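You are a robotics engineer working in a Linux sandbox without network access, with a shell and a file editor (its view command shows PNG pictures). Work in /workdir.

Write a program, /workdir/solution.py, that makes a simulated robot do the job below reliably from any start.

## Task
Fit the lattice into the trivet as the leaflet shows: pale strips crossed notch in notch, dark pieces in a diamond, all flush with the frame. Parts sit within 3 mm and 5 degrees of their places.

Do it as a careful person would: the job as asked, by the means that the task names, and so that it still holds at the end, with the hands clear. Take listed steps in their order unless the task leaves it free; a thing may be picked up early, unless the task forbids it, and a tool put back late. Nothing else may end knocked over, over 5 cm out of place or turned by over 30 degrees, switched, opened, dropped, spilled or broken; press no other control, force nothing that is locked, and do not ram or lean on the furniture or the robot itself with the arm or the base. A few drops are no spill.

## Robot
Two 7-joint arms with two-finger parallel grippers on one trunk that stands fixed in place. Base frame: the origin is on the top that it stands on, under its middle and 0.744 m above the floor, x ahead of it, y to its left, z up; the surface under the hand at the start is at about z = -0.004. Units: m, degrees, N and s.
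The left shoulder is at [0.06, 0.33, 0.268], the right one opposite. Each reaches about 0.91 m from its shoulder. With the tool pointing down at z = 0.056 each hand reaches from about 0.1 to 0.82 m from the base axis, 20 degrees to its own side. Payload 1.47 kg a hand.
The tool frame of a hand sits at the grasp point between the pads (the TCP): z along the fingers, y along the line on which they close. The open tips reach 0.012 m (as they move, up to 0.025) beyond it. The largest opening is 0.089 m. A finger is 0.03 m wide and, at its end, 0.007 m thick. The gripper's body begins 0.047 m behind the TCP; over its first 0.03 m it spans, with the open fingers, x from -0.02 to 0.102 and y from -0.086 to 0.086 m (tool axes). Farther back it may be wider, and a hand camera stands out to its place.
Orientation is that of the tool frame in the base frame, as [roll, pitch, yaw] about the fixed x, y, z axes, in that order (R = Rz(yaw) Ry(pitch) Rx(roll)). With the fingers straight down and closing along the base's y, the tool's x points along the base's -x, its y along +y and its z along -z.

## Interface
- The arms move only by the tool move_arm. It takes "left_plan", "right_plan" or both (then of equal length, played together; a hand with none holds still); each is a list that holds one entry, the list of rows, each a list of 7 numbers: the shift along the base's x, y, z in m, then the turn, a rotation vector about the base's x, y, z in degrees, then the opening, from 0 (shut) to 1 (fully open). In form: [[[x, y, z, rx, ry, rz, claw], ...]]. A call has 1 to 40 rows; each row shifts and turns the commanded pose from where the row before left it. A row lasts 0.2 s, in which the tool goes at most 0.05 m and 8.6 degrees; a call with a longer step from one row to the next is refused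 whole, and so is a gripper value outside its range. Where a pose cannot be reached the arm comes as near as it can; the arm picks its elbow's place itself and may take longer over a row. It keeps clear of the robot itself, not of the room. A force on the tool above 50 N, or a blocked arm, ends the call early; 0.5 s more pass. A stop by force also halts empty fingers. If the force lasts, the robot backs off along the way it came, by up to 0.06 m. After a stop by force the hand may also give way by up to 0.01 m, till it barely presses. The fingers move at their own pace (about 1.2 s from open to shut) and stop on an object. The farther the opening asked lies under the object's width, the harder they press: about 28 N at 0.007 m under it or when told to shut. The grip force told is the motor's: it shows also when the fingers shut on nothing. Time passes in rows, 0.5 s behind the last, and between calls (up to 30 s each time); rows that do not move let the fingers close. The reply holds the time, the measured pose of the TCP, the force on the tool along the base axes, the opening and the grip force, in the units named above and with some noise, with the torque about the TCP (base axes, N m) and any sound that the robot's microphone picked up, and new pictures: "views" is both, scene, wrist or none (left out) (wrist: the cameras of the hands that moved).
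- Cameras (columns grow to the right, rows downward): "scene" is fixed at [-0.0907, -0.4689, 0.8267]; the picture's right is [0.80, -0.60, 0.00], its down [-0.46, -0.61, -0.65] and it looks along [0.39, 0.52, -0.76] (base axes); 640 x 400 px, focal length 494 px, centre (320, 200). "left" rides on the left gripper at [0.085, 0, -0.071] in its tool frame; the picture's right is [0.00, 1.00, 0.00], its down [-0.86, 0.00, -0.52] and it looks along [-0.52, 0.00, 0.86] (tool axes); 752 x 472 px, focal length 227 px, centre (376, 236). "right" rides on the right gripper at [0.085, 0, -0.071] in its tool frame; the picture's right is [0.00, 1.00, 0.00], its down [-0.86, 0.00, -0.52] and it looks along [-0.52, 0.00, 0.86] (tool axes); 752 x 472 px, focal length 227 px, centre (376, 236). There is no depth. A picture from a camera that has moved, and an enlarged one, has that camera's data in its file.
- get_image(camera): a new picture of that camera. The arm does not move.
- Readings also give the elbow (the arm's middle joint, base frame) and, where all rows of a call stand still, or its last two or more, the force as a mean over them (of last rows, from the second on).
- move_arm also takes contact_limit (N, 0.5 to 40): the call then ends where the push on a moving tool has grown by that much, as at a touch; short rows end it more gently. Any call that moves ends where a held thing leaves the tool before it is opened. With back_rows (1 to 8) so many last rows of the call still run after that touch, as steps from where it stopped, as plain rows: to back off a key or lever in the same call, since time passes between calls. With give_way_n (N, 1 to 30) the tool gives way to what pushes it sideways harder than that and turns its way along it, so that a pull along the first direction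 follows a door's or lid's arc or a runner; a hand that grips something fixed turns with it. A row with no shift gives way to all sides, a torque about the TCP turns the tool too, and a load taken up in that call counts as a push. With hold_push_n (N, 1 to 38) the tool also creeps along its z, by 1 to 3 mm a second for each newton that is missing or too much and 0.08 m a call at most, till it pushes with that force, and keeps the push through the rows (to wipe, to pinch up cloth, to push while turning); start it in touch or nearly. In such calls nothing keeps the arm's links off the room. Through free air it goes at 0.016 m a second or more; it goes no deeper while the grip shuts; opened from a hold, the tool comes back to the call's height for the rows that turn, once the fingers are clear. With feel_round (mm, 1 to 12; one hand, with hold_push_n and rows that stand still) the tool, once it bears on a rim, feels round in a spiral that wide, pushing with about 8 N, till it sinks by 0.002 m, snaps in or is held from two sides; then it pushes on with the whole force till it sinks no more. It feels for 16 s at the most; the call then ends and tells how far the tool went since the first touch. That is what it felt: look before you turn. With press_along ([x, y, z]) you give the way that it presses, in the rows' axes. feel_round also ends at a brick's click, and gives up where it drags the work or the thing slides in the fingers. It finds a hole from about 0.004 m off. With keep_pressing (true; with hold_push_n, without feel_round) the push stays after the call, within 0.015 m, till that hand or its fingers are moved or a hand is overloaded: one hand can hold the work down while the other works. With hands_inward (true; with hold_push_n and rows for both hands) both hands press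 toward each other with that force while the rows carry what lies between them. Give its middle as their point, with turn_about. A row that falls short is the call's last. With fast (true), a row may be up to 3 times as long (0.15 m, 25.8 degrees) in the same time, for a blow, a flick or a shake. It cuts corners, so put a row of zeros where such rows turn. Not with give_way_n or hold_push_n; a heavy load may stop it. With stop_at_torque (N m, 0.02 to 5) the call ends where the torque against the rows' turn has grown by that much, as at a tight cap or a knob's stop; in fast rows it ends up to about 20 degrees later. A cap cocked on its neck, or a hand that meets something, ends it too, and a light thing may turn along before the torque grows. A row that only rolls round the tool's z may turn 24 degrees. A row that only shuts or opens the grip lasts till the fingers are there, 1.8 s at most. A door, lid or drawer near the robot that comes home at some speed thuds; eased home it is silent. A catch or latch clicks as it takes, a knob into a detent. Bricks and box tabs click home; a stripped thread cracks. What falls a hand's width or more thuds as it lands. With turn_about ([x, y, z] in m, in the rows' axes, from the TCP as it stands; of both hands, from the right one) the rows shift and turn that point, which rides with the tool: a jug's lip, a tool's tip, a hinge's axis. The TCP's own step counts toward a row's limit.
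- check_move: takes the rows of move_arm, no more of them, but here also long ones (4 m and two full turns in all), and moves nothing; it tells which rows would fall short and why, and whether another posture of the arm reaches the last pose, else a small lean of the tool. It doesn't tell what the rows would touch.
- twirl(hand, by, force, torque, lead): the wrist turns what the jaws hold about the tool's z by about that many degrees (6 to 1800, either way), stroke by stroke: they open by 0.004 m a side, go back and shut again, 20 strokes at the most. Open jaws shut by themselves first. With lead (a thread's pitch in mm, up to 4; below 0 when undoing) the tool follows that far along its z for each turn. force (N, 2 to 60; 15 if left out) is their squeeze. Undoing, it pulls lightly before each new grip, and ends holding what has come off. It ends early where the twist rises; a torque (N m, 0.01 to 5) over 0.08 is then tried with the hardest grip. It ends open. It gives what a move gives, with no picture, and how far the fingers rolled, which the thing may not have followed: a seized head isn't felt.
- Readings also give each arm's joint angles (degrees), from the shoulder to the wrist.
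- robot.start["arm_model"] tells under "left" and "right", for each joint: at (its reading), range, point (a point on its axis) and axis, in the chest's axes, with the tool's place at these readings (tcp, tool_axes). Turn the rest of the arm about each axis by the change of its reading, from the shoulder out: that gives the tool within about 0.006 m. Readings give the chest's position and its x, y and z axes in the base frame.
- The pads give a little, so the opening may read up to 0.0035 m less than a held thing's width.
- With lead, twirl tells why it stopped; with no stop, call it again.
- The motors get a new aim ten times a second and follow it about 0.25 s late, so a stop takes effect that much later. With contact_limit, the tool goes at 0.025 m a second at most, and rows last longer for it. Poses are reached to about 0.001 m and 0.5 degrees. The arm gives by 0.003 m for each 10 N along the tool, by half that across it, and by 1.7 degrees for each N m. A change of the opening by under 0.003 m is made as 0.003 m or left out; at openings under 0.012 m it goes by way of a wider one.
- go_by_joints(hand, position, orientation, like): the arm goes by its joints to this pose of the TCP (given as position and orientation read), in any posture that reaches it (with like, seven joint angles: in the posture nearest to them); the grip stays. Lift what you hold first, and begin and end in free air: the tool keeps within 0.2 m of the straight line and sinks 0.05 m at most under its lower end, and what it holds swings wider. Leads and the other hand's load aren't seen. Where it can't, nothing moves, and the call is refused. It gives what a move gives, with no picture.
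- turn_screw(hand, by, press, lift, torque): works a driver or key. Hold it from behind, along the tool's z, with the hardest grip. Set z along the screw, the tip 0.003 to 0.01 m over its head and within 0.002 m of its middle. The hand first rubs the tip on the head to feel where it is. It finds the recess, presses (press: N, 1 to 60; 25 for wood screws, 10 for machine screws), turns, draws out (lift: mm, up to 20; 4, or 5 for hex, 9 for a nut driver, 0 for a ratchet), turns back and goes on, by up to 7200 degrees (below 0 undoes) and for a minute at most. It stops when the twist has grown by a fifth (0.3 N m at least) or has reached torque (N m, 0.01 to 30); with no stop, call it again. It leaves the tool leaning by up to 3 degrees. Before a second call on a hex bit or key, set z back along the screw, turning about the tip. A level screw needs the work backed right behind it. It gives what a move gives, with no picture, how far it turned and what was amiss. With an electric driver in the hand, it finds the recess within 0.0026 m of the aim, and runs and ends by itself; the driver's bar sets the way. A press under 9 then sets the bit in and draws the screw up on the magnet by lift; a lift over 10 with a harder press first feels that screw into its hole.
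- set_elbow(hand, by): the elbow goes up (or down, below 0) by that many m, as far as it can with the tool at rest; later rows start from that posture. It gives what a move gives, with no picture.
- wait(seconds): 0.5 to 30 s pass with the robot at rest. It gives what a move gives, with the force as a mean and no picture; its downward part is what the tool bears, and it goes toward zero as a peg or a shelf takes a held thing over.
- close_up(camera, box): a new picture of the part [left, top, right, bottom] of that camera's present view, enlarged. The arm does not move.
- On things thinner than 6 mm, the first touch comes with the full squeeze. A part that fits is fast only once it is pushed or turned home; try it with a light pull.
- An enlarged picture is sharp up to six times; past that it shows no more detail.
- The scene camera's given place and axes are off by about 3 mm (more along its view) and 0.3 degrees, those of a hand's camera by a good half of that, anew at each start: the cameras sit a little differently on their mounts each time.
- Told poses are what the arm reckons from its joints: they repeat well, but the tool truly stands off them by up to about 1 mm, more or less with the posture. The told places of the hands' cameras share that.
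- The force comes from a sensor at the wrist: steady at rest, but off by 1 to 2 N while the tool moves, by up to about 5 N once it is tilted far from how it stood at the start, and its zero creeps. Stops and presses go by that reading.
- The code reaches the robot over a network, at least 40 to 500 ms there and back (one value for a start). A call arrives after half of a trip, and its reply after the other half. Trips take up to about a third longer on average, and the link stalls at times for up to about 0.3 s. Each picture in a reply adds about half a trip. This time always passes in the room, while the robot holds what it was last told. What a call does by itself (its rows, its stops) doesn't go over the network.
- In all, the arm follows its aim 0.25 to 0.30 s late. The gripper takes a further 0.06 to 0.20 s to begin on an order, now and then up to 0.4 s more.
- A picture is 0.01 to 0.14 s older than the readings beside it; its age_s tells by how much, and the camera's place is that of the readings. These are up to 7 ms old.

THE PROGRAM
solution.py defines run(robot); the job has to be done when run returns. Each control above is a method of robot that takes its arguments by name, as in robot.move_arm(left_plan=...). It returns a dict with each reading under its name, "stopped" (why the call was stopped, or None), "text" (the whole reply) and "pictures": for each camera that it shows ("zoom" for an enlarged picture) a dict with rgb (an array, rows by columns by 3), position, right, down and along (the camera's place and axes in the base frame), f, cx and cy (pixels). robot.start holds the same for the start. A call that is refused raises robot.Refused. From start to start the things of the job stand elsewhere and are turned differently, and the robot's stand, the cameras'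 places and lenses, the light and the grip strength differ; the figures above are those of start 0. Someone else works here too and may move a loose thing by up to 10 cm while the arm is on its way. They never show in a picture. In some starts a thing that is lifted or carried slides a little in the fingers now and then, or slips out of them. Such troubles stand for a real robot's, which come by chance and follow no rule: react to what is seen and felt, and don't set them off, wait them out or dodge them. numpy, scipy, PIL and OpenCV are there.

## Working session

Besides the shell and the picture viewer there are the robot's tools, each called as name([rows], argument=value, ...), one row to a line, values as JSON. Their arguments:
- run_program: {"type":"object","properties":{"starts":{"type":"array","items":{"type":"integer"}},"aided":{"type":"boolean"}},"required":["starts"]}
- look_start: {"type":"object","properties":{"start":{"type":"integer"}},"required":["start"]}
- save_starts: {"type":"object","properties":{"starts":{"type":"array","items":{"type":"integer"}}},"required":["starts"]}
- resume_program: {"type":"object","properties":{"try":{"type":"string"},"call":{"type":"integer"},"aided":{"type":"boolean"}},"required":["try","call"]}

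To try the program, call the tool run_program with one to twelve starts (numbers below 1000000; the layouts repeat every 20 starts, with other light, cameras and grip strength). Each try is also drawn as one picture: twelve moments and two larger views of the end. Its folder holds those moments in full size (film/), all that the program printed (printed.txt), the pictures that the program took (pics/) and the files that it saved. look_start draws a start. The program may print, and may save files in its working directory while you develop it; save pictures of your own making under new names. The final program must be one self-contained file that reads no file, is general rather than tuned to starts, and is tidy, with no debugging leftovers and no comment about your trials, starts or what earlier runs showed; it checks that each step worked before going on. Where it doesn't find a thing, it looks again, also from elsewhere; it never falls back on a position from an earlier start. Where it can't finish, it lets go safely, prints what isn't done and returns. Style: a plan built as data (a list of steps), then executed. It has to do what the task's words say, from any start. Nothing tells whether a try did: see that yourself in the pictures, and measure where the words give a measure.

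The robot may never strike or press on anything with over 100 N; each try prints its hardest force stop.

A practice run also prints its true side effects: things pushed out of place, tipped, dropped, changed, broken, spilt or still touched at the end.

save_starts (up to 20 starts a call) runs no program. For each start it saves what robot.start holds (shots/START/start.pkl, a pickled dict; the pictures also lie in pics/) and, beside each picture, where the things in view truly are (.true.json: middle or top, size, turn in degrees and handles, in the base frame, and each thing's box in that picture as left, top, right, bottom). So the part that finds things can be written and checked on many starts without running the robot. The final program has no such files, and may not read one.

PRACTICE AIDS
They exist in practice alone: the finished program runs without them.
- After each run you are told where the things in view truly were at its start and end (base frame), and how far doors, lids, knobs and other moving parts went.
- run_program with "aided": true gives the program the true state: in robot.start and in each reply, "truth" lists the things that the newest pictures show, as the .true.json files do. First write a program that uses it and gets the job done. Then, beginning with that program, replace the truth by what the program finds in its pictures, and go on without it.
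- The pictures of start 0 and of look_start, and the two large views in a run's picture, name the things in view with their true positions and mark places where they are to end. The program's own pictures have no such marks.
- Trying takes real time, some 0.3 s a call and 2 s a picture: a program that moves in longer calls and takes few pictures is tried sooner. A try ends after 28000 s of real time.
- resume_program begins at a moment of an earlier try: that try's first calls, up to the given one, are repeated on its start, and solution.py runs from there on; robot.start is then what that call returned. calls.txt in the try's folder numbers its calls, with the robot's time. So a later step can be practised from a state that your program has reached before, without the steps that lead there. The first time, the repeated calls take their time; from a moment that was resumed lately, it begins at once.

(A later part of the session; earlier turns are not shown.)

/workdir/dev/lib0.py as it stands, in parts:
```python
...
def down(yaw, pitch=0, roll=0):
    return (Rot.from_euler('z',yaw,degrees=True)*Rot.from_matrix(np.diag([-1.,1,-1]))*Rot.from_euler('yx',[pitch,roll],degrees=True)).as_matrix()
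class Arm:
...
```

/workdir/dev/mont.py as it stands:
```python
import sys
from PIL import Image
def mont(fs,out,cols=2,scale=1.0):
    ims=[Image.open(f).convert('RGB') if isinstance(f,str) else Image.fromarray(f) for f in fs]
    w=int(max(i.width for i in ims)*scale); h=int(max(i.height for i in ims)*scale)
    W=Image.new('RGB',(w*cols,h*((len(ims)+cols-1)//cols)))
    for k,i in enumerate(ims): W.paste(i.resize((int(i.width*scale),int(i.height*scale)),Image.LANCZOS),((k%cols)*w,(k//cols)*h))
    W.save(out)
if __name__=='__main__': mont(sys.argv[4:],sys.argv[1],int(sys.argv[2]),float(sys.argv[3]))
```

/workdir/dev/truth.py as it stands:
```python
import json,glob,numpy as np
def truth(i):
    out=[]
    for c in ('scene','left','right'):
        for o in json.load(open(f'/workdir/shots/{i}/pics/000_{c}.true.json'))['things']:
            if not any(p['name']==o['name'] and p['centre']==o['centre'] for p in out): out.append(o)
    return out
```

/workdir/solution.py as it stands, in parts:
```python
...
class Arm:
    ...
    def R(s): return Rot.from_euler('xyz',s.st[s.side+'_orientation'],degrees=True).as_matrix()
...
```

```bash
cd /workdir
mkdir -p src; cat > src/hand0.py <<'E'
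import math, pickle
import numpy as np
from scipy.spatial.transform import Rotation
DOWN=np.diag([-1.,1,-1])
def rot(v): return Rotation.from_rotvec(v).as_matrix()
def rotvec(m): return Rotation.from_matrix(m).as_rotvec()
def rz(d): return rot([0,0,math.radians(d)])
def swing_twist(R):
    z=-R[:,2]; ax=np.cross([0,0,1],z); n=np.linalg.norm(ax)
    sw=ax/n*math.atan2(n,z[2]) if n>1e-9 else np.zeros(3)
    T=rot(-sw)@R@DOWN
    return sw, math.degrees(math.atan2(T[1,0],T[0,0]))
class Hand:
    def __init__(s,robot,side,st):
        s.r=robot; s.side=side; s.st=st; s.claw=1.0; s.p=s.mp; s.R=s.mR; s.yaw=swing_twist(s.R)[1]
    @property
    def mp(s): return np.array(s.st[s.side+'_position'])
    @property
    def mR(s): return Rotation.from_euler('xyz',s.st[s.side+'_orientation'],degrees=True).as_matrix()
    def call(s,rows,**kw):
        r=s.r.move_arm(**{s.side+'_plan':[[list(map(float,x)) for x in rows]]},**kw)
        s.st.update({k:v for k,v in r.items() if k!='pictures'})
        if r['stopped']: s.p=s.mp; s.R=s.mR
        return r
    def go(s,p,yaw=None,swing=(0,0,0),claw=None,step=0.04,**kw):
        p=np.array(p,float); yaw=s.yaw if yaw is None else yaw; swing=np.array(swing,float)
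        if claw is not None: s.claw=claw
        sw0,y0=swing_twist(s.R); y0+=360*round((s.yaw-y0)/360)
        n=max(1,math.ceil(np.linalg.norm(p-s.p)/step),math.ceil((abs(yaw-y0)+np.degrees(np.linalg.norm(swing-sw0)))/8))
        rows=[];R=s.R
        for k in range(1,n+1):
            t=k/n; Rn=rot(sw0+(swing-sw0)*t)@rz(y0+(yaw-y0)*t)@DOWN
            rows.append([*((p-s.p)/n),*np.degrees(rotvec(Rn@R.T)),s.claw]); R=Rn
        s.p=p; s.R=R; s.yaw=yaw
        for k in range(0,n,40): r=s.call(rows[k:k+40],**kw)
        return r
    def grip(s,c):
        s.claw=c
        return s.call([[0]*6+[c]])
    def show(s,tag=''):
        st=s.st; h=s.side
        return ' '.join(map(str,(tag,st['t'],st[h+'_position'],st[h+'_orientation'],'F',st[h+'_contact_force'],'w',st[h+'_grip_width'],st[h+'_gripper_force'],'j7',st[h+'_joint angles'][6],st['stopped'])))
    def zoom(s,u,v,z):
        w,h=376/z,236/z
        u=min(max(u,w),752-w); v=min(max(v,h),472-h)
        return s.r.close_up(camera=s.side,box=[u-w,v-h,u+w,v+h])['pictures']['zoom']
E
cat src/hand0.py > solution.py; cat >> solution.py <<'E'
def run(robot):
    st=dict(robot.start)
    L=Hand(robot,'left',st); R=Hand(robot,'right',st)
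    log=[]; out=open('out.txt','w')
    fr=[o for o in robot.start['truth'] if o['name']=='lattice frame'][0]
    c=np.array(fr['centre']); top=fr['foot_top_z'][1]; fy=fr['yaw']+90; c[2]=top; S=fr['size'][0]
    def rec(h,tag,pic): log.append(dict(side=h.side,tag=tag,pic=pic,st={k:v for k,v in st.items() if k not in('pictures','text')},p=h.p.copy(),R=h.R.copy()))
    for h,o,sg in ((L,R,1),(R,L,-1)):
        o.go([0.35,-sg*0.42,0.28],0)
        h.go(c+[0.0,sg*0.15,0.20],0,claw=1)
        h.go(c+[0.06,sg*0.27,0.06],0)
        for claw in (1,0.2,0):
            h.grip(claw)
            if claw==1:
                rec(h,'open_l',h.zoom(265,290,6)); rec(h,'open_r',h.zoom(487,290,6))
            else: rec(h,'claw%g'%claw,h.zoom(376,275,6))
        h.go(c+[0.06,0,0.2],0); rec(h,'high',h.zoom(376,140,1.6))
        for yaw in (0,45,90,135,180):
            h.go(c+[0,0,0.08],fy+sg*yaw); rec(h,'yaw%d'%yaw,h.zoom(376,190,1.2)); print(h.show(),file=out)
        for d in ((0,1),(-1,0),(0,-1)):
            q=c+rz(fy)@[d[0]*(S/2-0.008)+0.023*d[1],d[1]*(S/2-0.008)+0.023*d[0],0]
            h.go(q+[0,0,0.04],fy+(0 if d[1] else sg*90)); print(h.show('above'),file=out)
            r=h.go(q+[0,0,0.015],step=0.002,contact_limit=3); print(h.show('touch'),file=out); rec(h,'touch',None)
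            if d==(0,1): print(r['text'],file=out)
            r=robot.wait(seconds=0.5); st.update(r); print(h.show('wait'),file=out); rec(h,'wait',None)
            h.call([[0,0,-0.002,0,0,0,0]]+[[0]*7]*3); h.p=h.p+[0,0,-0.002]; print(h.show('more'),file=out); rec(h,'more',None)
            h.go(q+[0,0,0.04]); print(h.show('up'),h.p,file=out)
        h.go(c+[0,0,0.2],0)
    pickle.dump(log,open('log.pkl','wb')); out.close()
E
```

```text
(no output)
```

run_program(starts=[0,4,10], aided=true)

```text
start 0: the program ran to its end; ended at 124 s after 76 calls; force stops 0; side effects: none; picture: runs/007_start0/film.png
truly, at the start (base frame, m): notched strip middle [0.307, 0.185, 0.019], turned 1.0 degrees; notched strip middle [0.305, 0.281, 0.019], turned 1.0 degrees; notched strip middle [0.306, 0.217, 0.019], turned 1.0 degrees; notched strip middle [0.304, 0.314, 0.019], turned 1.0 degrees; notched strip middle [0.306, 0.249, 0.019], turned 1.0 degrees; notched strip middle [0.303, 0.346, 0.019], turned 1.0 degrees; pointed piece middle [0.273, -0.16, 0.019], turned 1.0 degrees; pointed piece middle [0.238, -0.126, 0.017], turned -1.0 degrees; pointed piece middle [0.314, -0.218, 0.017], turned -79.0 degrees; pointed piece middle [0.319, -0.325, 0.017], turned 156.0 degrees; pointed piece middle [0.421, -0.111, 0.017], turned -174.0 degrees; pointed piece middle [0.42, -0.187, 0.017], turned -144.0 degrees; pointed piece middle [0.369, -0.237, 0.019], turned 1.0 degrees; pointed piece middle [0.461, -0.284, 0.017], turned -24.0 degrees; lattice trivet leaflet middle [0.592, 0.001, 0.129], turned -87.0 degrees; lattice frame middle [0.311, 0.02, 0.019], turned -89.0 degrees
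truly, at the end (base frame, m): notched strip middle [0.307, 0.185, 0.019], turned 1.0 degrees; notched strip middle [0.305, 0.281, 0.019], turned 1.0 degrees; notched strip middle [0.307, 0.217, 0.019], turned 1.0 degrees; notched strip middle [0.304, 0.314, 0.019], turned 1.0 degrees; notched strip middle [0.306, 0.249, 0.019], turned 1.0 degrees; notched strip middle [0.303, 0.346, 0.019], turned 1.0 degrees; pointed piece middle [0.273, -0.16, 0.019], turned 1.0 degrees; pointed piece middle [0.238, -0.126, 0.017], turned -1.0 degrees; pointed piece middle [0.314, -0.218, 0.017], turned -79.0 degrees; pointed piece middle [0.319, -0.325, 0.017], turned 156.0 degrees; pointed piece middle [0.421, -0.111, 0.017], turned -174.0 degrees; pointed piece middle [0.42, -0.187, 0.017], turned -144.0 degrees; pointed piece middle [0.369, -0.237, 0.019], turned 1.0 degrees; pointed piece middle [0.461, -0.284, 0.017], turned -24.0 degrees; lattice frame middle [0.311, 0.02, 0.019], turned -89.0 degrees; blue jig board middle [0.311, 0.02, 0.007], turned -89.0 degrees

start 4: the program ran to its end; ended at 141 s after 76 calls; force stops 0; side effects: none; picture: runs/007_start4/film.png
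truly, at the start (base frame, m): notched strip middle [0.355, 0.236, 0.019], turned 6.0 degrees; notched strip middle [0.344, 0.338, 0.019], turned 6.0 degrees; notched strip middle [0.351, 0.27, 0.019], turned 6.0 degrees; notched strip middle [0.34, 0.371, 0.019], turned 6.0 degrees; notched strip middle [0.348, 0.304, 0.019], turned 6.0 degrees; notched strip middle [0.336, 0.405, 0.019], turned 6.0 degrees; pointed piece middle [0.492, -0.124, 0.01], turned 55.0 degrees; pointed piece middle [0.314, -0.156, 0.015], turned -5.0 degrees; pointed piece middle [0.472, -0.312, 0.017], turned 22.0 degrees; pointed piece middle [0.535, -0.256, 0.017], turned -125.0 degrees; pointed piece middle [0.528, -0.14, 0.01], turned 38.0 degrees; pointed piece middle [0.455, -0.162, 0.019], turned 6.0 degrees; pointed piece middle [0.384, -0.331, 0.017], turned -70.0 degrees; pointed piece middle [0.444, -0.248, 0.019], turned 7.0 degrees; lattice frame middle [0.374, 0.062, 0.02], turned -84.0 degrees; lattice trivet leaflet middle [0.661, 0.094, 0.128], turned -84.0 degrees
truly, at the end (base frame, m): notched strip middle [0.355, 0.236, 0.019], turned 6.0 degrees; notched strip middle [0.344, 0.338, 0.019], turned 6.0 degrees; notched strip middle [0.351, 0.27, 0.019], turned 6.0 degrees; notched strip middle [0.34, 0.371, 0.019], turned 6.0 degrees; notched strip middle [0.348, 0.304, 0.019], turned 6.0 degrees; notched strip middle [0.336, 0.405, 0.019], turned 6.0 degrees; pointed piece middle [0.492, -0.124, 0.01], turned 55.0 degrees; pointed piece middle [0.314, -0.156, 0.015], turned -5.0 degrees; pointed piece middle [0.472, -0.312, 0.017], turned 22.0 degrees; pointed piece middle [0.535, -0.256, 0.017], turned -125.0 degrees; pointed piece middle [0.528, -0.14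, 0.01], turned 38.0 degrees; pointed piece middle [0.455, -0.162, 0.019], turned 6.0 degrees; pointed piece middle [0.384, -0.331, 0.017], turned -70.0 degrees; pointed piece middle [0.444, -0.248, 0.019], turned 7.0 degrees; lattice frame middle [0.375, 0.062, 0.02], turned -84.0 degrees; blue jig board middle [0.374, 0.062, 0.007], turned -84.0 degrees

start 10: the program ran to its end; ended at 128 s after 76 calls; force stops 0; side effects: none; picture: runs/007_start10/film.png
truly, at the start (base frame, m): notched strip middle [0.299, 0.205, 0.012], turned 7.0 degrees; notched strip middle [0.288, 0.299, 0.012], turned 7.0 degrees; notched strip middle [0.296, 0.237, 0.012], turned 7.0 degrees; notched strip middle [0.285, 0.33, 0.012], turned 7.0 degrees; notched strip middle [0.292, 0.268, 0.012], turned 7.0 degrees; notched strip middle [0.281, 0.362, 0.012], turned 7.0 degrees; pointed piece middle [0.349, -0.125, 0.01], turned -105.0 degrees; pointed piece middle [0.257, -0.12, 0.01], turned 99.0 degrees; pointed piece middle [0.345, -0.244, 0.011], turned 13.0 degrees; pointed piece middle [0.388, -0.314, 0.01], turned -137.0 degrees; pointed piece middle [0.448, 0.081, 0.01], turned -62.0 degrees; pointed piece middle [0.458, -0.1, 0.01], turned -104.0 degrees; pointed piece middle [0.486, -0.18, 0.01], turned -163.0 degrees; pointed piece middle [0.492, -0.267, 0.01], turned 164.0 degrees; lattice trivet leaflet middle [0.591, 0.073, 0.123], turned -82.0 degrees; lattice frame middle [0.318, 0.044, 0.013], turned -83.0 degrees
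truly, at the end (base frame, m): notched strip middle [0.299, 0.205, 0.012], turned 7.0 degrees; notched strip middle [0.288, 0.299, 0.012], turned 7.0 degrees; notched strip middle [0.296, 0.237, 0.012], turned 7.0 degrees; notched strip middle [0.285, 0.33, 0.012], turned 7.0 degrees; notched strip middle [0.292, 0.268, 0.012], turned 7.0 degrees; notched strip middle [0.281, 0.362, 0.012], turned 7.0 degrees; pointed piece middle [0.349, -0.125, 0.01], turned -105.0 degrees; pointed piece middle [0.257, -0.12, 0.01], turned 99.0 degrees; pointed piece middle [0.345, -0.244, 0.011], turned 13.0 degrees; pointed piece middle [0.388, -0.314, 0.01], turned -137.0 degrees; pointed piece middle [0.448, 0.081, 0.01], turned -62.0 degrees; pointed piece middle [0.458, -0.1, 0.01], turned -104.0 degrees; pointed piece middle [0.486, -0.18, 0.01], turned -163.0 degrees; pointed piece middle [0.492, -0.267, 0.01], turned 164.0 degrees; lattice frame middle [0.318, 0.044, 0.013], turned -83.0 degrees; blue jig board middle [0.318, 0.044, 0.001], turned -83.0 degrees
```

```bash
cd /workdir; cut -c1-130 runs/007_start0/out.txt | grep -v "^right_\|^left_\|^chest" | head -30; for s in 0 4 10; do grep -h "^wait" runs/007_start$s/out.txt | cut -c1-100; done; python3 -c "
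import pickle,sys
sys.path.insert(0,'dev')
from mont import mont
ims=[]
for s in (0,4,10):
    log=pickle.load(open(f'runs/007_start{s}/log.pkl','rb'))
    ims+=[e['pic']['rgb'] for e in log if e['side']=='left' and e['tag'] in('open_l','claw0.2','claw0','yaw0')]
mont(ims,'/tmp/a.png',4,0.55)
"
```

```text
 16.5 [0.3115, 0.0191, 0.1109] [179.9, 0.2, -178.9] F [0.3, 0.3, 0.1] w 0.0 22.9 j7 -125.4 None
 18.8 [0.3115, 0.0193, 0.1111] [179.9, 0.2, -134.2] F [0.2, 0.1, 0.2] w 0.0 22.9 j7 -81.0 None
 21.1 [0.3115, 0.0192, 0.111] [179.9, 0.3, -88.8] F [0.4, 0.3, -0.1] w 0.0 22.5 j7 -36.1 None
 23.3 [0.3115, 0.0189, 0.1108] [180.0, 0.3, -44.1] F [-0.2, 0.3, 0.0] w 0.0 23.0 j7 8.2 None
 25.6 [0.3112, 0.0197, 0.1103] [180.0, 0.2, 1.0] F [-0.1, -0.1, 0.5] w 0.0 22.5 j7 53.0 None
above 31.3 [0.332, 0.1211, 0.0716] [-179.9, -0.1, -179.2] F [0.4, 0.1, -0.1] w 0.0 22.8 j7 -132.1 None
touch 34.3 [0.3324, 0.1199, 0.0552] [180.0, -0.1, -179.1] F [0.0, 0.2, 0.0] w 0.0 22.3 j7 -135.5 stopped in row 11 (left hand): th
t: 34.3
left joints allow a turn about the tool's z of: [40.0, -310.0]
stopped in row 11 (left hand): the force on the tool changed by as much as was asked; the commanded pose now lies on the row's lin
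wait 35.5 [0.3324, 0.1199, 0.0552] [180.0, 0.0, -179.1] F [0.2, 0.1, 0.2] w 0.0 22.2 j7 -135.6 None
more 37.1 [0.3325, 0.1197, 0.0552] [180.0, -0.1, -179.1] F [-1.7, 1.7, 6.6] w 0.0 22.4 j7 -135.6 None
up 38.0 [0.3317, 0.1214, 0.0711] [-179.9, 0.0, -179.1] F [0.2, 0.1, -0.1] w 0.0 22.5 j7 -132.0 None [0.33224253 0.1208861  0.071  
above 41.3 [0.2106, -0.0049, 0.0711] [179.8, 0.1, -88.9] F [0.4, 0.4, 0.2] w 0.0 22.5 j7 -22.3 None
touch 44.0 [0.2109, -0.0045, 0.0551] [179.7, 0.1, -89.0] F [0.5, 0.3, 0.3] w 0.0 23.0 j7 -23.8 stopped in row 10 (left hand): the 
wait 45.3 [0.2109, -0.0045, 0.0551] [179.8, 0.1, -89.0] F [0.4, 0.2, 0.1] w 0.0 22.7 j7 -23.8 None
more 46.8 [0.211, -0.0047, 0.055] [179.8, 0.1, -89.0] F [-0.4, 2.2, 5.4] w 0.0 22.4 j7 -23.8 None
up 47.8 [0.2108, -0.0048, 0.0708] [-179.5, 0.1, -88.9] F [0.2, -0.2, 0.5] w 0.0 22.7 j7 -21.1 None [ 0.21091671 -0.00475046  0.071
above 50.9 [0.2898, -0.0806, 0.0706] [-179.8, 0.0, -179.2] F [0.2, 0.0, 0.2] w 0.0 22.6 j7 -122.7 None
touch 53.7 [0.2899, -0.0806, 0.055] [-179.7, 0.0, -179.0] F [0.3, 0.0, 0.5] w 0.0 22.8 j7 -123.2 stopped in row 10 (left hand): th
wait 54.9 [0.2898, -0.0806, 0.055] [-179.7, 0.0, -179.0] F [0.1, 0.0, 0.4] w 0.0 22.4 j7 -123.2 None
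more 56.5 [0.2899, -0.0806, 0.0549] [-179.7, 0.0, -179.0] F [-0.8, 2.2, 4.8] w 0.0 22.9 j7 -123.2 None
up 57.4 [0.2899, -0.0802, 0.0713] [-179.7, 0.1, -179.0] F [0.5, -0.2, 0.1] w 0.0 22.6 j7 -122.3 None [ 0.28975747 -0.0808861   0.0
 79.6 [0.3107, 0.0194, 0.1113] [179.8, 0.2, -178.9] F [-0.3, 0.1, 0.2] w 0.0 22.4 j7 -127.9 None
 81.9 [0.3106, 0.0197, 0.1113] [179.8, 0.1, 135.9] F [0.0, 0.1, -0.1] w 0.0 22.9 j7 -82.5 None
 84.1 [0.3106, 0.0198, 0.1111] [179.8, 0.1, 91.1] F [-0.1, 0.1, 0.0] w 0.0 22.8 j7 -37.6 None
 86.6 [0.3104, 0.0199, 0.1116] [179.9, 0.0, 46.1] F [0.1, 0.0, -0.4] w 0.0 23.0 j7 7.3 None
 88.9 [0.3104, 0.0197, 0.1111] [179.9, 0.1, 0.8] F [-0.1, 0.2, -0.2] w 0.0 22.8 j7 52.4 None
above 94.6 [0.3309, 0.1214, 0.0728] [-179.9, 0.2, -178.9] F [-0.2, 0.0, 0.0] w 0.0 22.4 j7 -122.3 None
touch 97.7 [0.3316, 0.1208, 0.0555] [-179.9, 0.1, -179.0] F [-0.2, 0.0, -0.1] w 0.0 23.2 j7 -123.1 stopped in row 11 (right hand):
wait 35.5 [0.3324, 0.1199, 0.0552] [180.0, 0.0, -179.1] F [0.2, 0.1, 0.2] w 0.0 22.2 j7 -135.6 None
wait 45.3 [0.2109, -0.0045, 0.0551] [179.8, 0.1, -89.0] F [0.4, 0.2, 0.1] w 0.0 22.7 j7 -23.8 None
wait 54.9 [0.2898, -0.0806, 0.055] [-179.7, 0.0, -179.0] F [0.1, 0.0, 0.4] w 0.0 22.4 j7 -123.2 None
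wait 99.0 [0.3316, 0.1208, 0.0555] [-179.9, 0.2, -179.0] F [0.0, 0.0, 0.0] w 0.0 22.3 j7 -123.1 None
wait 108.7 [0.2104, -0.0045, 0.0557] [-180.0, 0.0, 91.0] F [-0.2, 0.0, 0.1] w 0.0 22.7 j7 -25.6 None
wait 118.3 [0.2904, -0.0809, 0.0556] [179.8, -0.3, -178.8] F [-0.3, 0.0, -0.1] w 0.0 22.5 j7 -132.2 
wait 43.2 [0.3853, 0.1695, 0.057] [179.9, 0.1, -174.1] F [-0.2, 0.1, 0.4] w 0.0 22.8 j7 -144.8 None
wait 54.0 [0.2709, 0.0279, 0.0572] [180.0, 0.0, -84.1] F [-0.2, 0.2, 0.7] w 0.0 22.3 j7 -29.1 None
wait 64.5 [0.3627, -0.0463, 0.0572] [-180.0, -0.2, -173.6] F [-0.4, -0.4, 0.4] w 0.0 22.4 j7 -131.5 
wait 114.3 [0.3856, 0.1706, 0.0571] [-180.0, 0.1, -174.0] F [0.2, 0.4, 0.5] w 0.0 21.9 j7 -135.1 Non
wait 125.0 [0.2705, 0.0282, 0.057] [179.9, -0.1, 96.3] F [0.1, 0.0, 0.1] w 0.0 22.7 j7 -42.2 None
wait 135.7 [0.3623, -0.0466, 0.0569] [180.0, -0.1, -174.1] F [0.2, 0.3, -0.3] w 0.0 22.4 j7 -147.6 N
wait 37.0 [0.3291, 0.1442, 0.0487] [-179.9, -0.1, -173.2] F [0.2, -0.1, 0.0] w 0.0 22.8 j7 -133.9 No
wait 47.1 [0.2232, 0.0095, 0.0487] [180.0, 0.3, -82.9] F [0.0, -0.4, 0.1] w 0.0 22.8 j7 -19.7 None
wait 57.1 [0.3063, -0.0567, 0.0486] [179.9, -0.3, -173.0] F [-0.6, 0.6, 1.7] w 0.0 22.2 j7 -115.1 No
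wait 103.3 [0.3294, 0.1461, 0.0486] [180.0, -0.1, -172.8] F [-0.1, 0.1, -0.1] w 0.0 22.3 j7 -128.5 N
wait 113.3 [0.2234, 0.0091, 0.0485] [-179.9, 0.0, 96.8] F [-0.1, 0.2, -0.1] w 0.0 23.1 j7 -33.6 None
wait 123.5 [0.3068, -0.0565, 0.0485] [180.0, -0.2, -172.9] F [-0.2, 0.0, -0.1] w 0.0 22.0 j7 -140.2 
```

View /tmp/a.png

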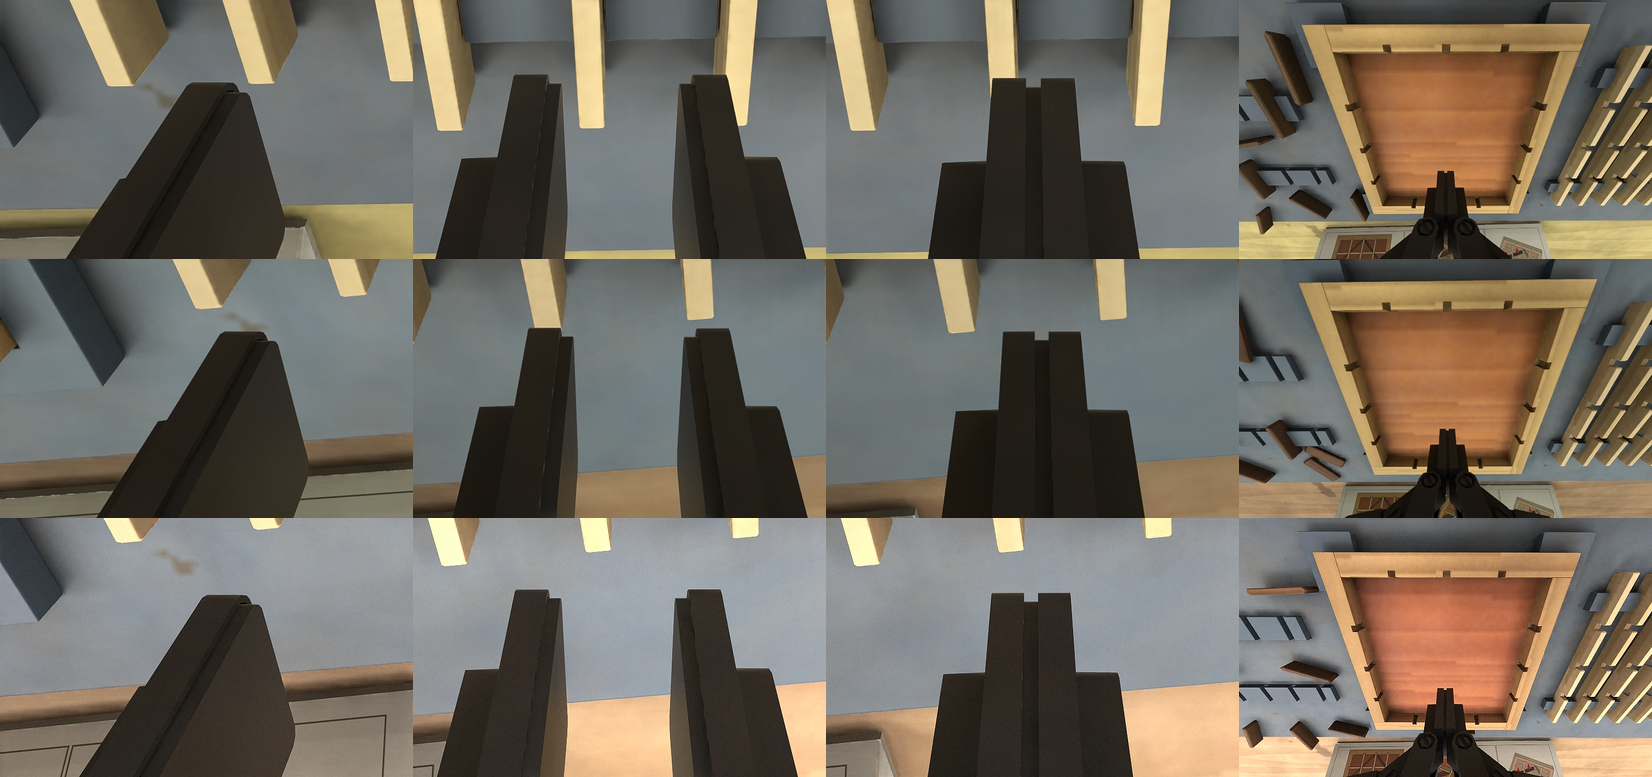

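```bash
cd /workdir; grep "^stopped" runs/007_start0/out.txt | head -1; cat > /tmp/t.py <<'E'
import pickle,numpy as np,cv2
from scipy.spatial.transform import Rotation as Rt
np.set_printoptions(precision=2,suppress=True,linewidth=160)
N=np.array([[0,-0.8558,-0.5173],[1,0,0],[0,-0.5173,0.8558]])
for side in('left','right'):
  A=[]
  for i in list(range(20))+[20,24,44,32,36,1004]:
    s=pickle.load(open(f'shots/{i}/start.pkl','rb')); c=s['pictures'][side]
    R=Rt.from_euler('xyz',s[side+'_orientation'],degrees=True).as_matrix()
    t=R.T@(c['position']-s[side+'_position'])*1e3
    C=R.T@np.column_stack([c['right'],c['down'],c['along']])
    w=Rt.from_matrix(C@N.T).as_rotvec(degrees=True)
    A.append([*t,*w])
  A=np.array(A); print(side,A.mean(0),A.std(0))
for s in (0,4,10):
    log=pickle.load(open(f'runs/007_start{s}/log.pkl','rb'))
    for e in log:
        if e['tag']=='claw0':
            p=e['pic']; g=cv2.GaussianBlur(p['rgb'].max(2).astype(np.float32),(0,0),1)
            m=g<75
            col=m[:,335]; v=np.where(col[:300]==0)[0].max()
            row=m[v+40]; us=np.where(row)[0]; us=us[(us>250)&(us<500)]
            print(s,e['side'],v,us.min(),us.max(),p['f'],p['cx'],p['cy'])
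E
python3 /tmp/t.py
```

```text
stopped in row 11 (left hand): the force on the tool changed by as much as was asked; the commanded pose now lies on the row's line, as far along as the tool got
left [ 85.1    1.15 -70.13   0.    -0.01   0.  ] [0.14 0.2  0.11 0.05 0.05 0.04]
right [ 84.76  -0.35 -70.28   0.    -0.02  -0.01] [0.16 0.15 0.12 0.06 0.05 0.06]
0 left 143 300 455 1363.5 376.0 2.1
0 right 149 299 465 1363.5 376.0 2.1
4 left 131 320 466 1363.5 376.0 2.1
4 right 138 298 444 1363.5 376.0 2.1
10 left 137 299 446 1363.5 376.0 2.1
10 right 133 251 468 1363.5 376.0 2.1
```

```bash
cd /workdir; cat > dev/ba.py <<'E'
import pickle,numpy as np,cv2,sys
from scipy.spatial.transform import Rotation as Rt
from scipy.optimize import least_squares
np.set_printoptions(precision=2,suppress=True,linewidth=170)
sys.path.insert(0,'/workdir/dev')
from truth import truth
def rot(v): return Rt.from_rotvec(v).as_matrix()
def frame_edges(Ho,Hi,pitch,w,d):
    segs=[]
    for k in range(4):
        R=rot([0,0,k*np.pi/2])
        E=[((Ho,-Ho),(Ho,Ho))]
        ys=[Hi,pitch+w/2,pitch-w/2,w/2,-w/2,-pitch+w/2,-pitch-w/2,-Hi]
        for i in range(0,8,2): E.append(((Hi,ys[i]),(Hi,ys[i+1])))
        for i in range(1,7,2):
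            E+= [((Hi,ys[i]),(Hi+d,ys[i])),((Hi+d,ys[i]),(Hi+d,ys[i+1])),((Hi+d,ys[i+1]),(Hi,ys[i+1]))]
        for a,b in E: segs.append((R@[*a,0],R@[*b,0]))
    return np.array(segs)   # top face lies to the left of a->b
def samp(img,uv): return cv2.remap(img,(uv-0.5).astype(np.float32),None,cv2.INTER_LINEAR,borderMode=cv2.BORDER_REPLICATE)
if __name__=='__main__':
  N=np.array([[0,-0.8558,-0.5173],[1,0,0],[0,-0.5173,0.8558]])
  for s in (0,4,10):
    log=pickle.load(open(f'/workdir/runs/007_start{s}/log.pkl','rb'))
    fr=[o for o in truth(s) if o['name']=='lattice frame'][0]
    for side in('left','right'):
        V=[e for e in log if e['side']==side and (e['tag'].startswith('yaw') or e['tag']=='high')]
        T=[]
        for e in V:
            c=e['pic']; R=Rt.from_euler('xyz',e['st'][side+'_orientation'],degrees=True).as_matrix()
            T.append(R.T@(c['position']-e['st'][side+'_position'])*1e3)
            e['C']=Rt.from_matrix(np.column_stack([c['right'],c['down'],c['along']])).as_matrix()
            e['g']=np.log(cv2.GaussianBlur(c['rgb'][...,:2].astype(np.float32).sum(2),(0,0),0.7)+10)
        sc=fr['size'][0]/0.222
        x=np.array([*(np.array(fr['centre'][:2])*1e3),fr['foot_top_z'][1]*1e3,fr['yaw']+90,111*sc,93*sc,48*sc,9.5,5.3, 0,0,0,0,0,0]+[0]*6*len(V),float)
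        S=frame_edges(*x[4:9]); Ln=np.linalg.norm(S[:,1]-S[:,0],axis=1)
        idx=np.concatenate([[i]*max(2,int(l/3)) for i,l in enumerate(Ln)]); tt=np.concatenate([np.linspace(0,1,max(2,int(l/3))+2)[1:-1] for l in Ln])
        def pr(x,k,dt=0):
            S=frame_edges(*x[4:9]) if not hasattr(pr,'S') else pr.S
            P=S[idx,0]+(S[idx,1]-S[idx,0])*(tt[:,None]+dt)
            P=P@rot([0,0,np.radians(x[3])]).T+x[:3]
            e=V[k]; c=e['pic']; y=x[15+6*k:21+6*k]
            Rtool=e['C']@N.T
            C=rot(np.radians(y[3:]))@Rtool@rot(np.radians(x[12:15]))@N; p=c['position']*1e3+Rtool@x[9:12]+y[:3]
            q=(P-p)@C; return q[:,:2]/q[:,2:]*c['f']+[c['cx'],c['cy']]
        for reach in (8,4,2,2):
            M=[]
            pr.S=frame_edges(*x[4:9])
            for k,e in enumerate(V):
                u=pr(x,k); t=pr(x,k,1e-3)-u; t/=np.linalg.norm(t,axis=1)[:,None]; n=np.stack([t[:,1],-t[:,0]],1)
                ss=np.arange(-reach-1,reach+1.01,0.5); prof=samp(e['g'],u[:,None]+n[:,None]*ss[None,:,None])
                g=prof[:,2:]-prof[:,:-2]; j=np.clip(g.argmax(1),1,g.shape[1]-2); r=np.arange(len(j))
                a,b,c_=g[r,j-1],g[r,j],g[r,j+1]; off=ss[j+1]+0.25*(a-c_)/np.minimum(a-2*b+c_,-1e-6)
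                u0=(u-[e['pic']['cx'],e['pic']['cy']])/e['pic']['f']*227.4+[376,236]
                ok=(b>0.04)&(b>=a)&(b>=c_)&(u>3).all(1)&(u<[749,469]).all(1)&~((u0[:,1]>255)&(abs(u0[:,0]-376)<30+(u0[:,1]-290).clip(0)*1.8))
                M.append((u+n*off[:,None],n,ok))
            def res(x):
                pr.S=frame_edges(*x[4:9])
                r=[(((pr(x,k)-q)*n).sum(1))[ok] for k,(q,n,ok) in enumerate(M)]
                r=np.concatenate(r); r=np.sign(r)*np.sqrt(np.log1p((r/0.5)**2))
                return np.concatenate([r,x[9:12]/[3,3,0.01],x[12:15]/0.3,(x[15:].reshape(-1,6)/[0.05,0.05,0.05,0.01,0.01,0.01]).ravel()])
            o=least_squares(res,x,max_nfev=12); x=o.x
        z=np.mean([e['st'][side+'_position'][2] for e in log if e['side']==side and e['tag']=='wait'])*1e3
        print(s,side,'told',np.mean(T,0),np.std(T,0),'pose',x[:4],'dims',x[4:9],'ratio',x[4:9]/x[4]*111,'\n   mount',x[9:15],'tip',round(z-x[2],2),'views',abs(x[15:].reshape(-1,6)).max(0),'rms',round(np.sqrt(np.mean(o.fun**2)),2),fr['centre'],fr['size'][0],fr['foot_top_z'][1])
E
python3 dev/ba.py
```

```text
0 left told [ 84.96   1.2  -70.05] [0.13 0.22 0.17] pose [310.98  20.29  33.46   1.71] dims [108.54  91.61  47.21   6.03   4.64] ratio [111.    93.69  48.28   6.16   4.75] 
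   mount [-2.51 -1.95 -0.   -0.1   0.23 -0.37] tip 21.64 views [0.05 0.06 0.07 0.01 0.01 0.01] rms 0.39 [0.311, 0.02, 0.019] 0.217 0.031
0 right told [ 84.71  -0.42 -70.32] [0.09 0.15 0.16] pose [311.41  20.55  32.91   1.54] dims [108.63  91.75  47.24   6.21   4.68] ratio [111.    93.75  48.27   6.35   4.78] 
   mount [-0.3   0.28  0.    0.05  0.14 -0.15] tip 22.69 views [0.04 0.08 0.15 0.01 0.01 0.01] rms 0.39 [0.311, 0.02, 0.019] 0.217 0.031
4 left told [ 85.07   1.22 -70.17] [0.13 0.38 0.23] pose [375.03  61.37  30.03   6.02] dims [115.04  97.08  50.03   6.36   4.92] ratio [111.    93.67  48.27   6.14   4.75] 
   mount [ 0.94 -2.02  0.    0.12  0.01  0.3 ] tip 27.1 views [0.06 0.03 0.07 0.02 0.02 0.  ] rms 0.41 [0.374, 0.062, 0.02] 0.23 0.032
4 right told [ 84.96  -0.14 -70.38] [0.45 0.35 0.16] pose [374.73  62.5   29.95   6.24] dims [115.05  97.2   50.04   6.57   4.95] ratio [111.    93.78  48.28   6.34   4.78] 
   mount [ 1.92  0.49 -0.   -0.11  0.04 -0.08] tip 27.05 views [0.15 0.13 0.06 0.01 0.01 0.01] rms 0.36 [0.374, 0.062, 0.02] 0.23 0.032
10 left told [ 85.1    1.25 -70.11] [0.19 0.12 0.16] pose [317.82  44.6   22.79   6.77] dims [106.5   89.94  46.35   6.06   4.61] ratio [111.    93.75  48.31   6.32   4.81] 
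   mount [ 0.04 -0.94  0.    0.1   0.14 -0.05] tip 25.87 views [0.07 0.08 0.09 0.01 0.01 0.01] rms 0.39 [0.318, 0.044, 0.013] 0.213 0.024
10 right told [ 84.79  -0.29 -70.16] [0.09 0.16 0.07] pose [317.92  44.6   27.95   6.75] dims [106.57  89.87  46.33   5.74   4.54] ratio [111.    93.61  48.26   5.98   4.73] 
   mount [-3.1  -0.84  0.   -0.07 -0.08  0.03] tip 20.58 views [0.07 0.06 0.07 0.01 0.01 0.01] rms 0.43 [0.318, 0.044, 0.013] 0.213 0.024
```

```bash
cd /workdir; cat dev/lib0.py > solution.py; cat >> solution.py <<'E'
def run(robot):
    st=dict(robot.start)
    L=Arm(robot,'left',st); R=Arm(robot,'right',st)
    R.go([0.40,-0.237,0.1],down(1),claw=0.25)
    R.go([0.369,-0.2372,0.028+0.0245-0.008],down(1)); R.grip(0); R.show()
    zoom(R,R.p+[-0.01,0,-0.025],4)
    R.go(R.p+[0,0,0.1]);zoom(R,R.p+[-0.01,0,-0.025],4)
    L.go([0.33,0.185,0.1],down(1.3),claw=0.25)
    L.go([0.307-0.0235,0.185,0.028+0.0245-0.008],down(1.3)); L.grip(0); L.show()
    L.go(L.p+[0,0,0.1]); L.show()
    L.go([0.33,0.12,0.17],down(0)); L.show()
    zoom(L,L.p+[-0.03,0,-0.02],1.5);zoom(L,L.p+[-0.065,0,-0.02],6)
    R.go([0.33,-0.13,0.2],down(-90));R.go([0.33,-0.10,0.2],down(-90,0,0)); R.show()
    R.go([0.40,-0.06,0.17],down(-90,0,0)); R.show()
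    for dx in (-0.0705,-0.0235,0.1175):
        zoom(R,L.p+[dx,0,-0.026],6)
    robot.get_image(camera='scene')
    L.go([0.33,0.14,0.17],down(90)); L.show()
    zoom(L,R.p+[0,0,-0.026],6)
E
sed -i 's/down(-90/down(90/g; s/L.go(\[0.33,0.14,0.17\],down(90))/L.go([0.33,0.14,0.17],down(0))/' solution.py; python3 - <<'E'
s=open('/workdir/solution.py').read()
i=s.index("    R.go([0.33,-0.13,0.2]")
s=s[:i]+'''    R.go([0.33,-0.2,0.2],down(0)); R.go([0.33,-0.2,0.2],down(45));R.go([0.30,-0.12,0.2],down(80)); R.show()
    R.go([0.30,-0.06,0.17],down(80,-35)); R.show()
    R.r.get_image(camera='right')
    for dx in (-0.0705,-0.0235):
        zoom(R,L.p+[dx,0,-0.026],6)
    robot.get_image(camera='scene')
    zoom(L,R.p+R.R@[0,0,0.026],6)
'''
open('/workdir/solution.py','w').write(s)
E
```

```text
(no output)
```

run_program(starts=[0])

```text
start 0: the program ran to its end; ended at 23 s after 22 calls; force stops 0; side effects: lattice strip1 is still touched; lattice piece7 is still touched; picture: runs/008_start0/film.png
truly, at the start (base frame, m): notched strip middle [0.307, 0.185, 0.019], turned 1.0 degrees; notched strip middle [0.305, 0.281, 0.019], turned 1.0 degrees; notched strip middle [0.306, 0.217, 0.019], turned 1.0 degrees; notched strip middle [0.304, 0.314, 0.019], turned 1.0 degrees; notched strip middle [0.306, 0.249, 0.019], turned 1.0 degrees; notched strip middle [0.303, 0.346, 0.019], turned 1.0 degrees; pointed piece middle [0.273, -0.16, 0.019], turned 1.0 degrees; pointed piece middle [0.238, -0.126, 0.017], turned -1.0 degrees; pointed piece middle [0.314, -0.218, 0.017], turned -79.0 degrees; pointed piece middle [0.319, -0.325, 0.017], turned 156.0 degrees; pointed piece middle [0.421, -0.111, 0.017], turned -174.0 degrees; pointed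 piece middle [0.42, -0.187, 0.017], turned -144.0 degrees; pointed piece middle [0.369, -0.237, 0.019], turned 1.0 degrees; pointed piece middle [0.461, -0.284, 0.017], turned -24.0 degrees; lattice trivet leaflet middle [0.592, 0.001, 0.129], turned -87.0 degrees; lattice frame middle [0.311, 0.02, 0.019], turned -89.0 degrees
truly, at the end (base frame, m): notched strip middle [0.355, 0.119, 0.144], turned 0.0 degrees; notched strip middle [0.305, 0.281, 0.019], turned 1.0 degrees; notched strip middle [0.306, 0.217, 0.019], turned 1.0 degrees; notched strip middle [0.304, 0.314, 0.019], turned 1.0 degrees; notched strip middle [0.306, 0.249, 0.019], turned 1.0 degrees; notched strip middle [0.303, 0.346, 0.019], turned 1.0 degrees; pointed piece middle [0.273, -0.16, 0.019], turned 1.0 degrees; pointed piece middle [0.238, -0.126, 0.017], turned -1.0 degrees; pointed piece middle [0.314, -0.218, 0.017], turned -79.0 degrees; pointed piece middle [0.319, -0.325, 0.017], turned 156.0 degrees; pointed piece middle [0.421, -0.111, 0.017], turned -174.0 degrees; pointed piece middle [0.42, -0.187, 0.017], turned -144.0 degrees; pointed piece middle [0.302, -0.046, 0.149], turned 80.0 degrees; pointed piece middle [0.461, -0.284, 0.017], turned -24.0 degrees; lattice frame middle [0.311, 0.02, 0.019], turned -89.0 degrees; blue jig board middle [0.311, 0.02, 0.007], turned -89.0 degrees
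 4.7 [0.3691, -0.2379, 0.0441] [179.7, 0.2, -178.7] F [-0.1, 0.2, 0.0] T [-0.02, -0.01, 0.0] w 0.0056 26.7 None
 11.2 [0.2829, 0.1851, 0.0454] [179.9, 0.0, -178.8] F [-0.1, 0.1, 0.1] T [-0.03, -0.03, 0.0] w 0.0056 26.3 None
 12.5 [0.2832, 0.1852, 0.1449] [179.9, 0.0, -178.8] F [0.1, 0.1, -0.3] T [-0.03, 0.03, 0.0] w 0.0056 27.1 None
 13.8 [0.3311, 0.119, 0.1705] [-180.0, -0.2, -179.8] F [0.0, 0.2, -0.1] T [-0.04, -0.01, 0.0] w 0.0056 27.1 None
 19.3 [0.2999, -0.1195, 0.2003] [-180.0, -0.1, -100.1] F [-0.1, -0.1, -0.3] T [0.01, -0.03, 0.0] w 0.0056 26.7 None
 21.1 [0.2998, -0.0608, 0.1698] [180.0, 35.0, -100.1] F [-0.4, 0.3, 0.7] T [-0.11, -0.02, -0.03] w 0.0056 27.8 None
```

```bash
cd /workdir/runs/008_start0/pics; fs=($(ls *.png | grep -v ^000)); echo ${fs[@]}; python3 /workdir/dev/mont.py /tmp/a.png 2 1 ${fs[0]} ${fs[2]} ${fs[3]} ${fs[5]} ${fs[6]} ${fs[8]}
```

```text
004_zoom.png 007_zoom.png 014_zoom.png 015_zoom.png 021_right.png 022_zoom.png 023_zoom.png 024_scene.png 025_zoom.png
```

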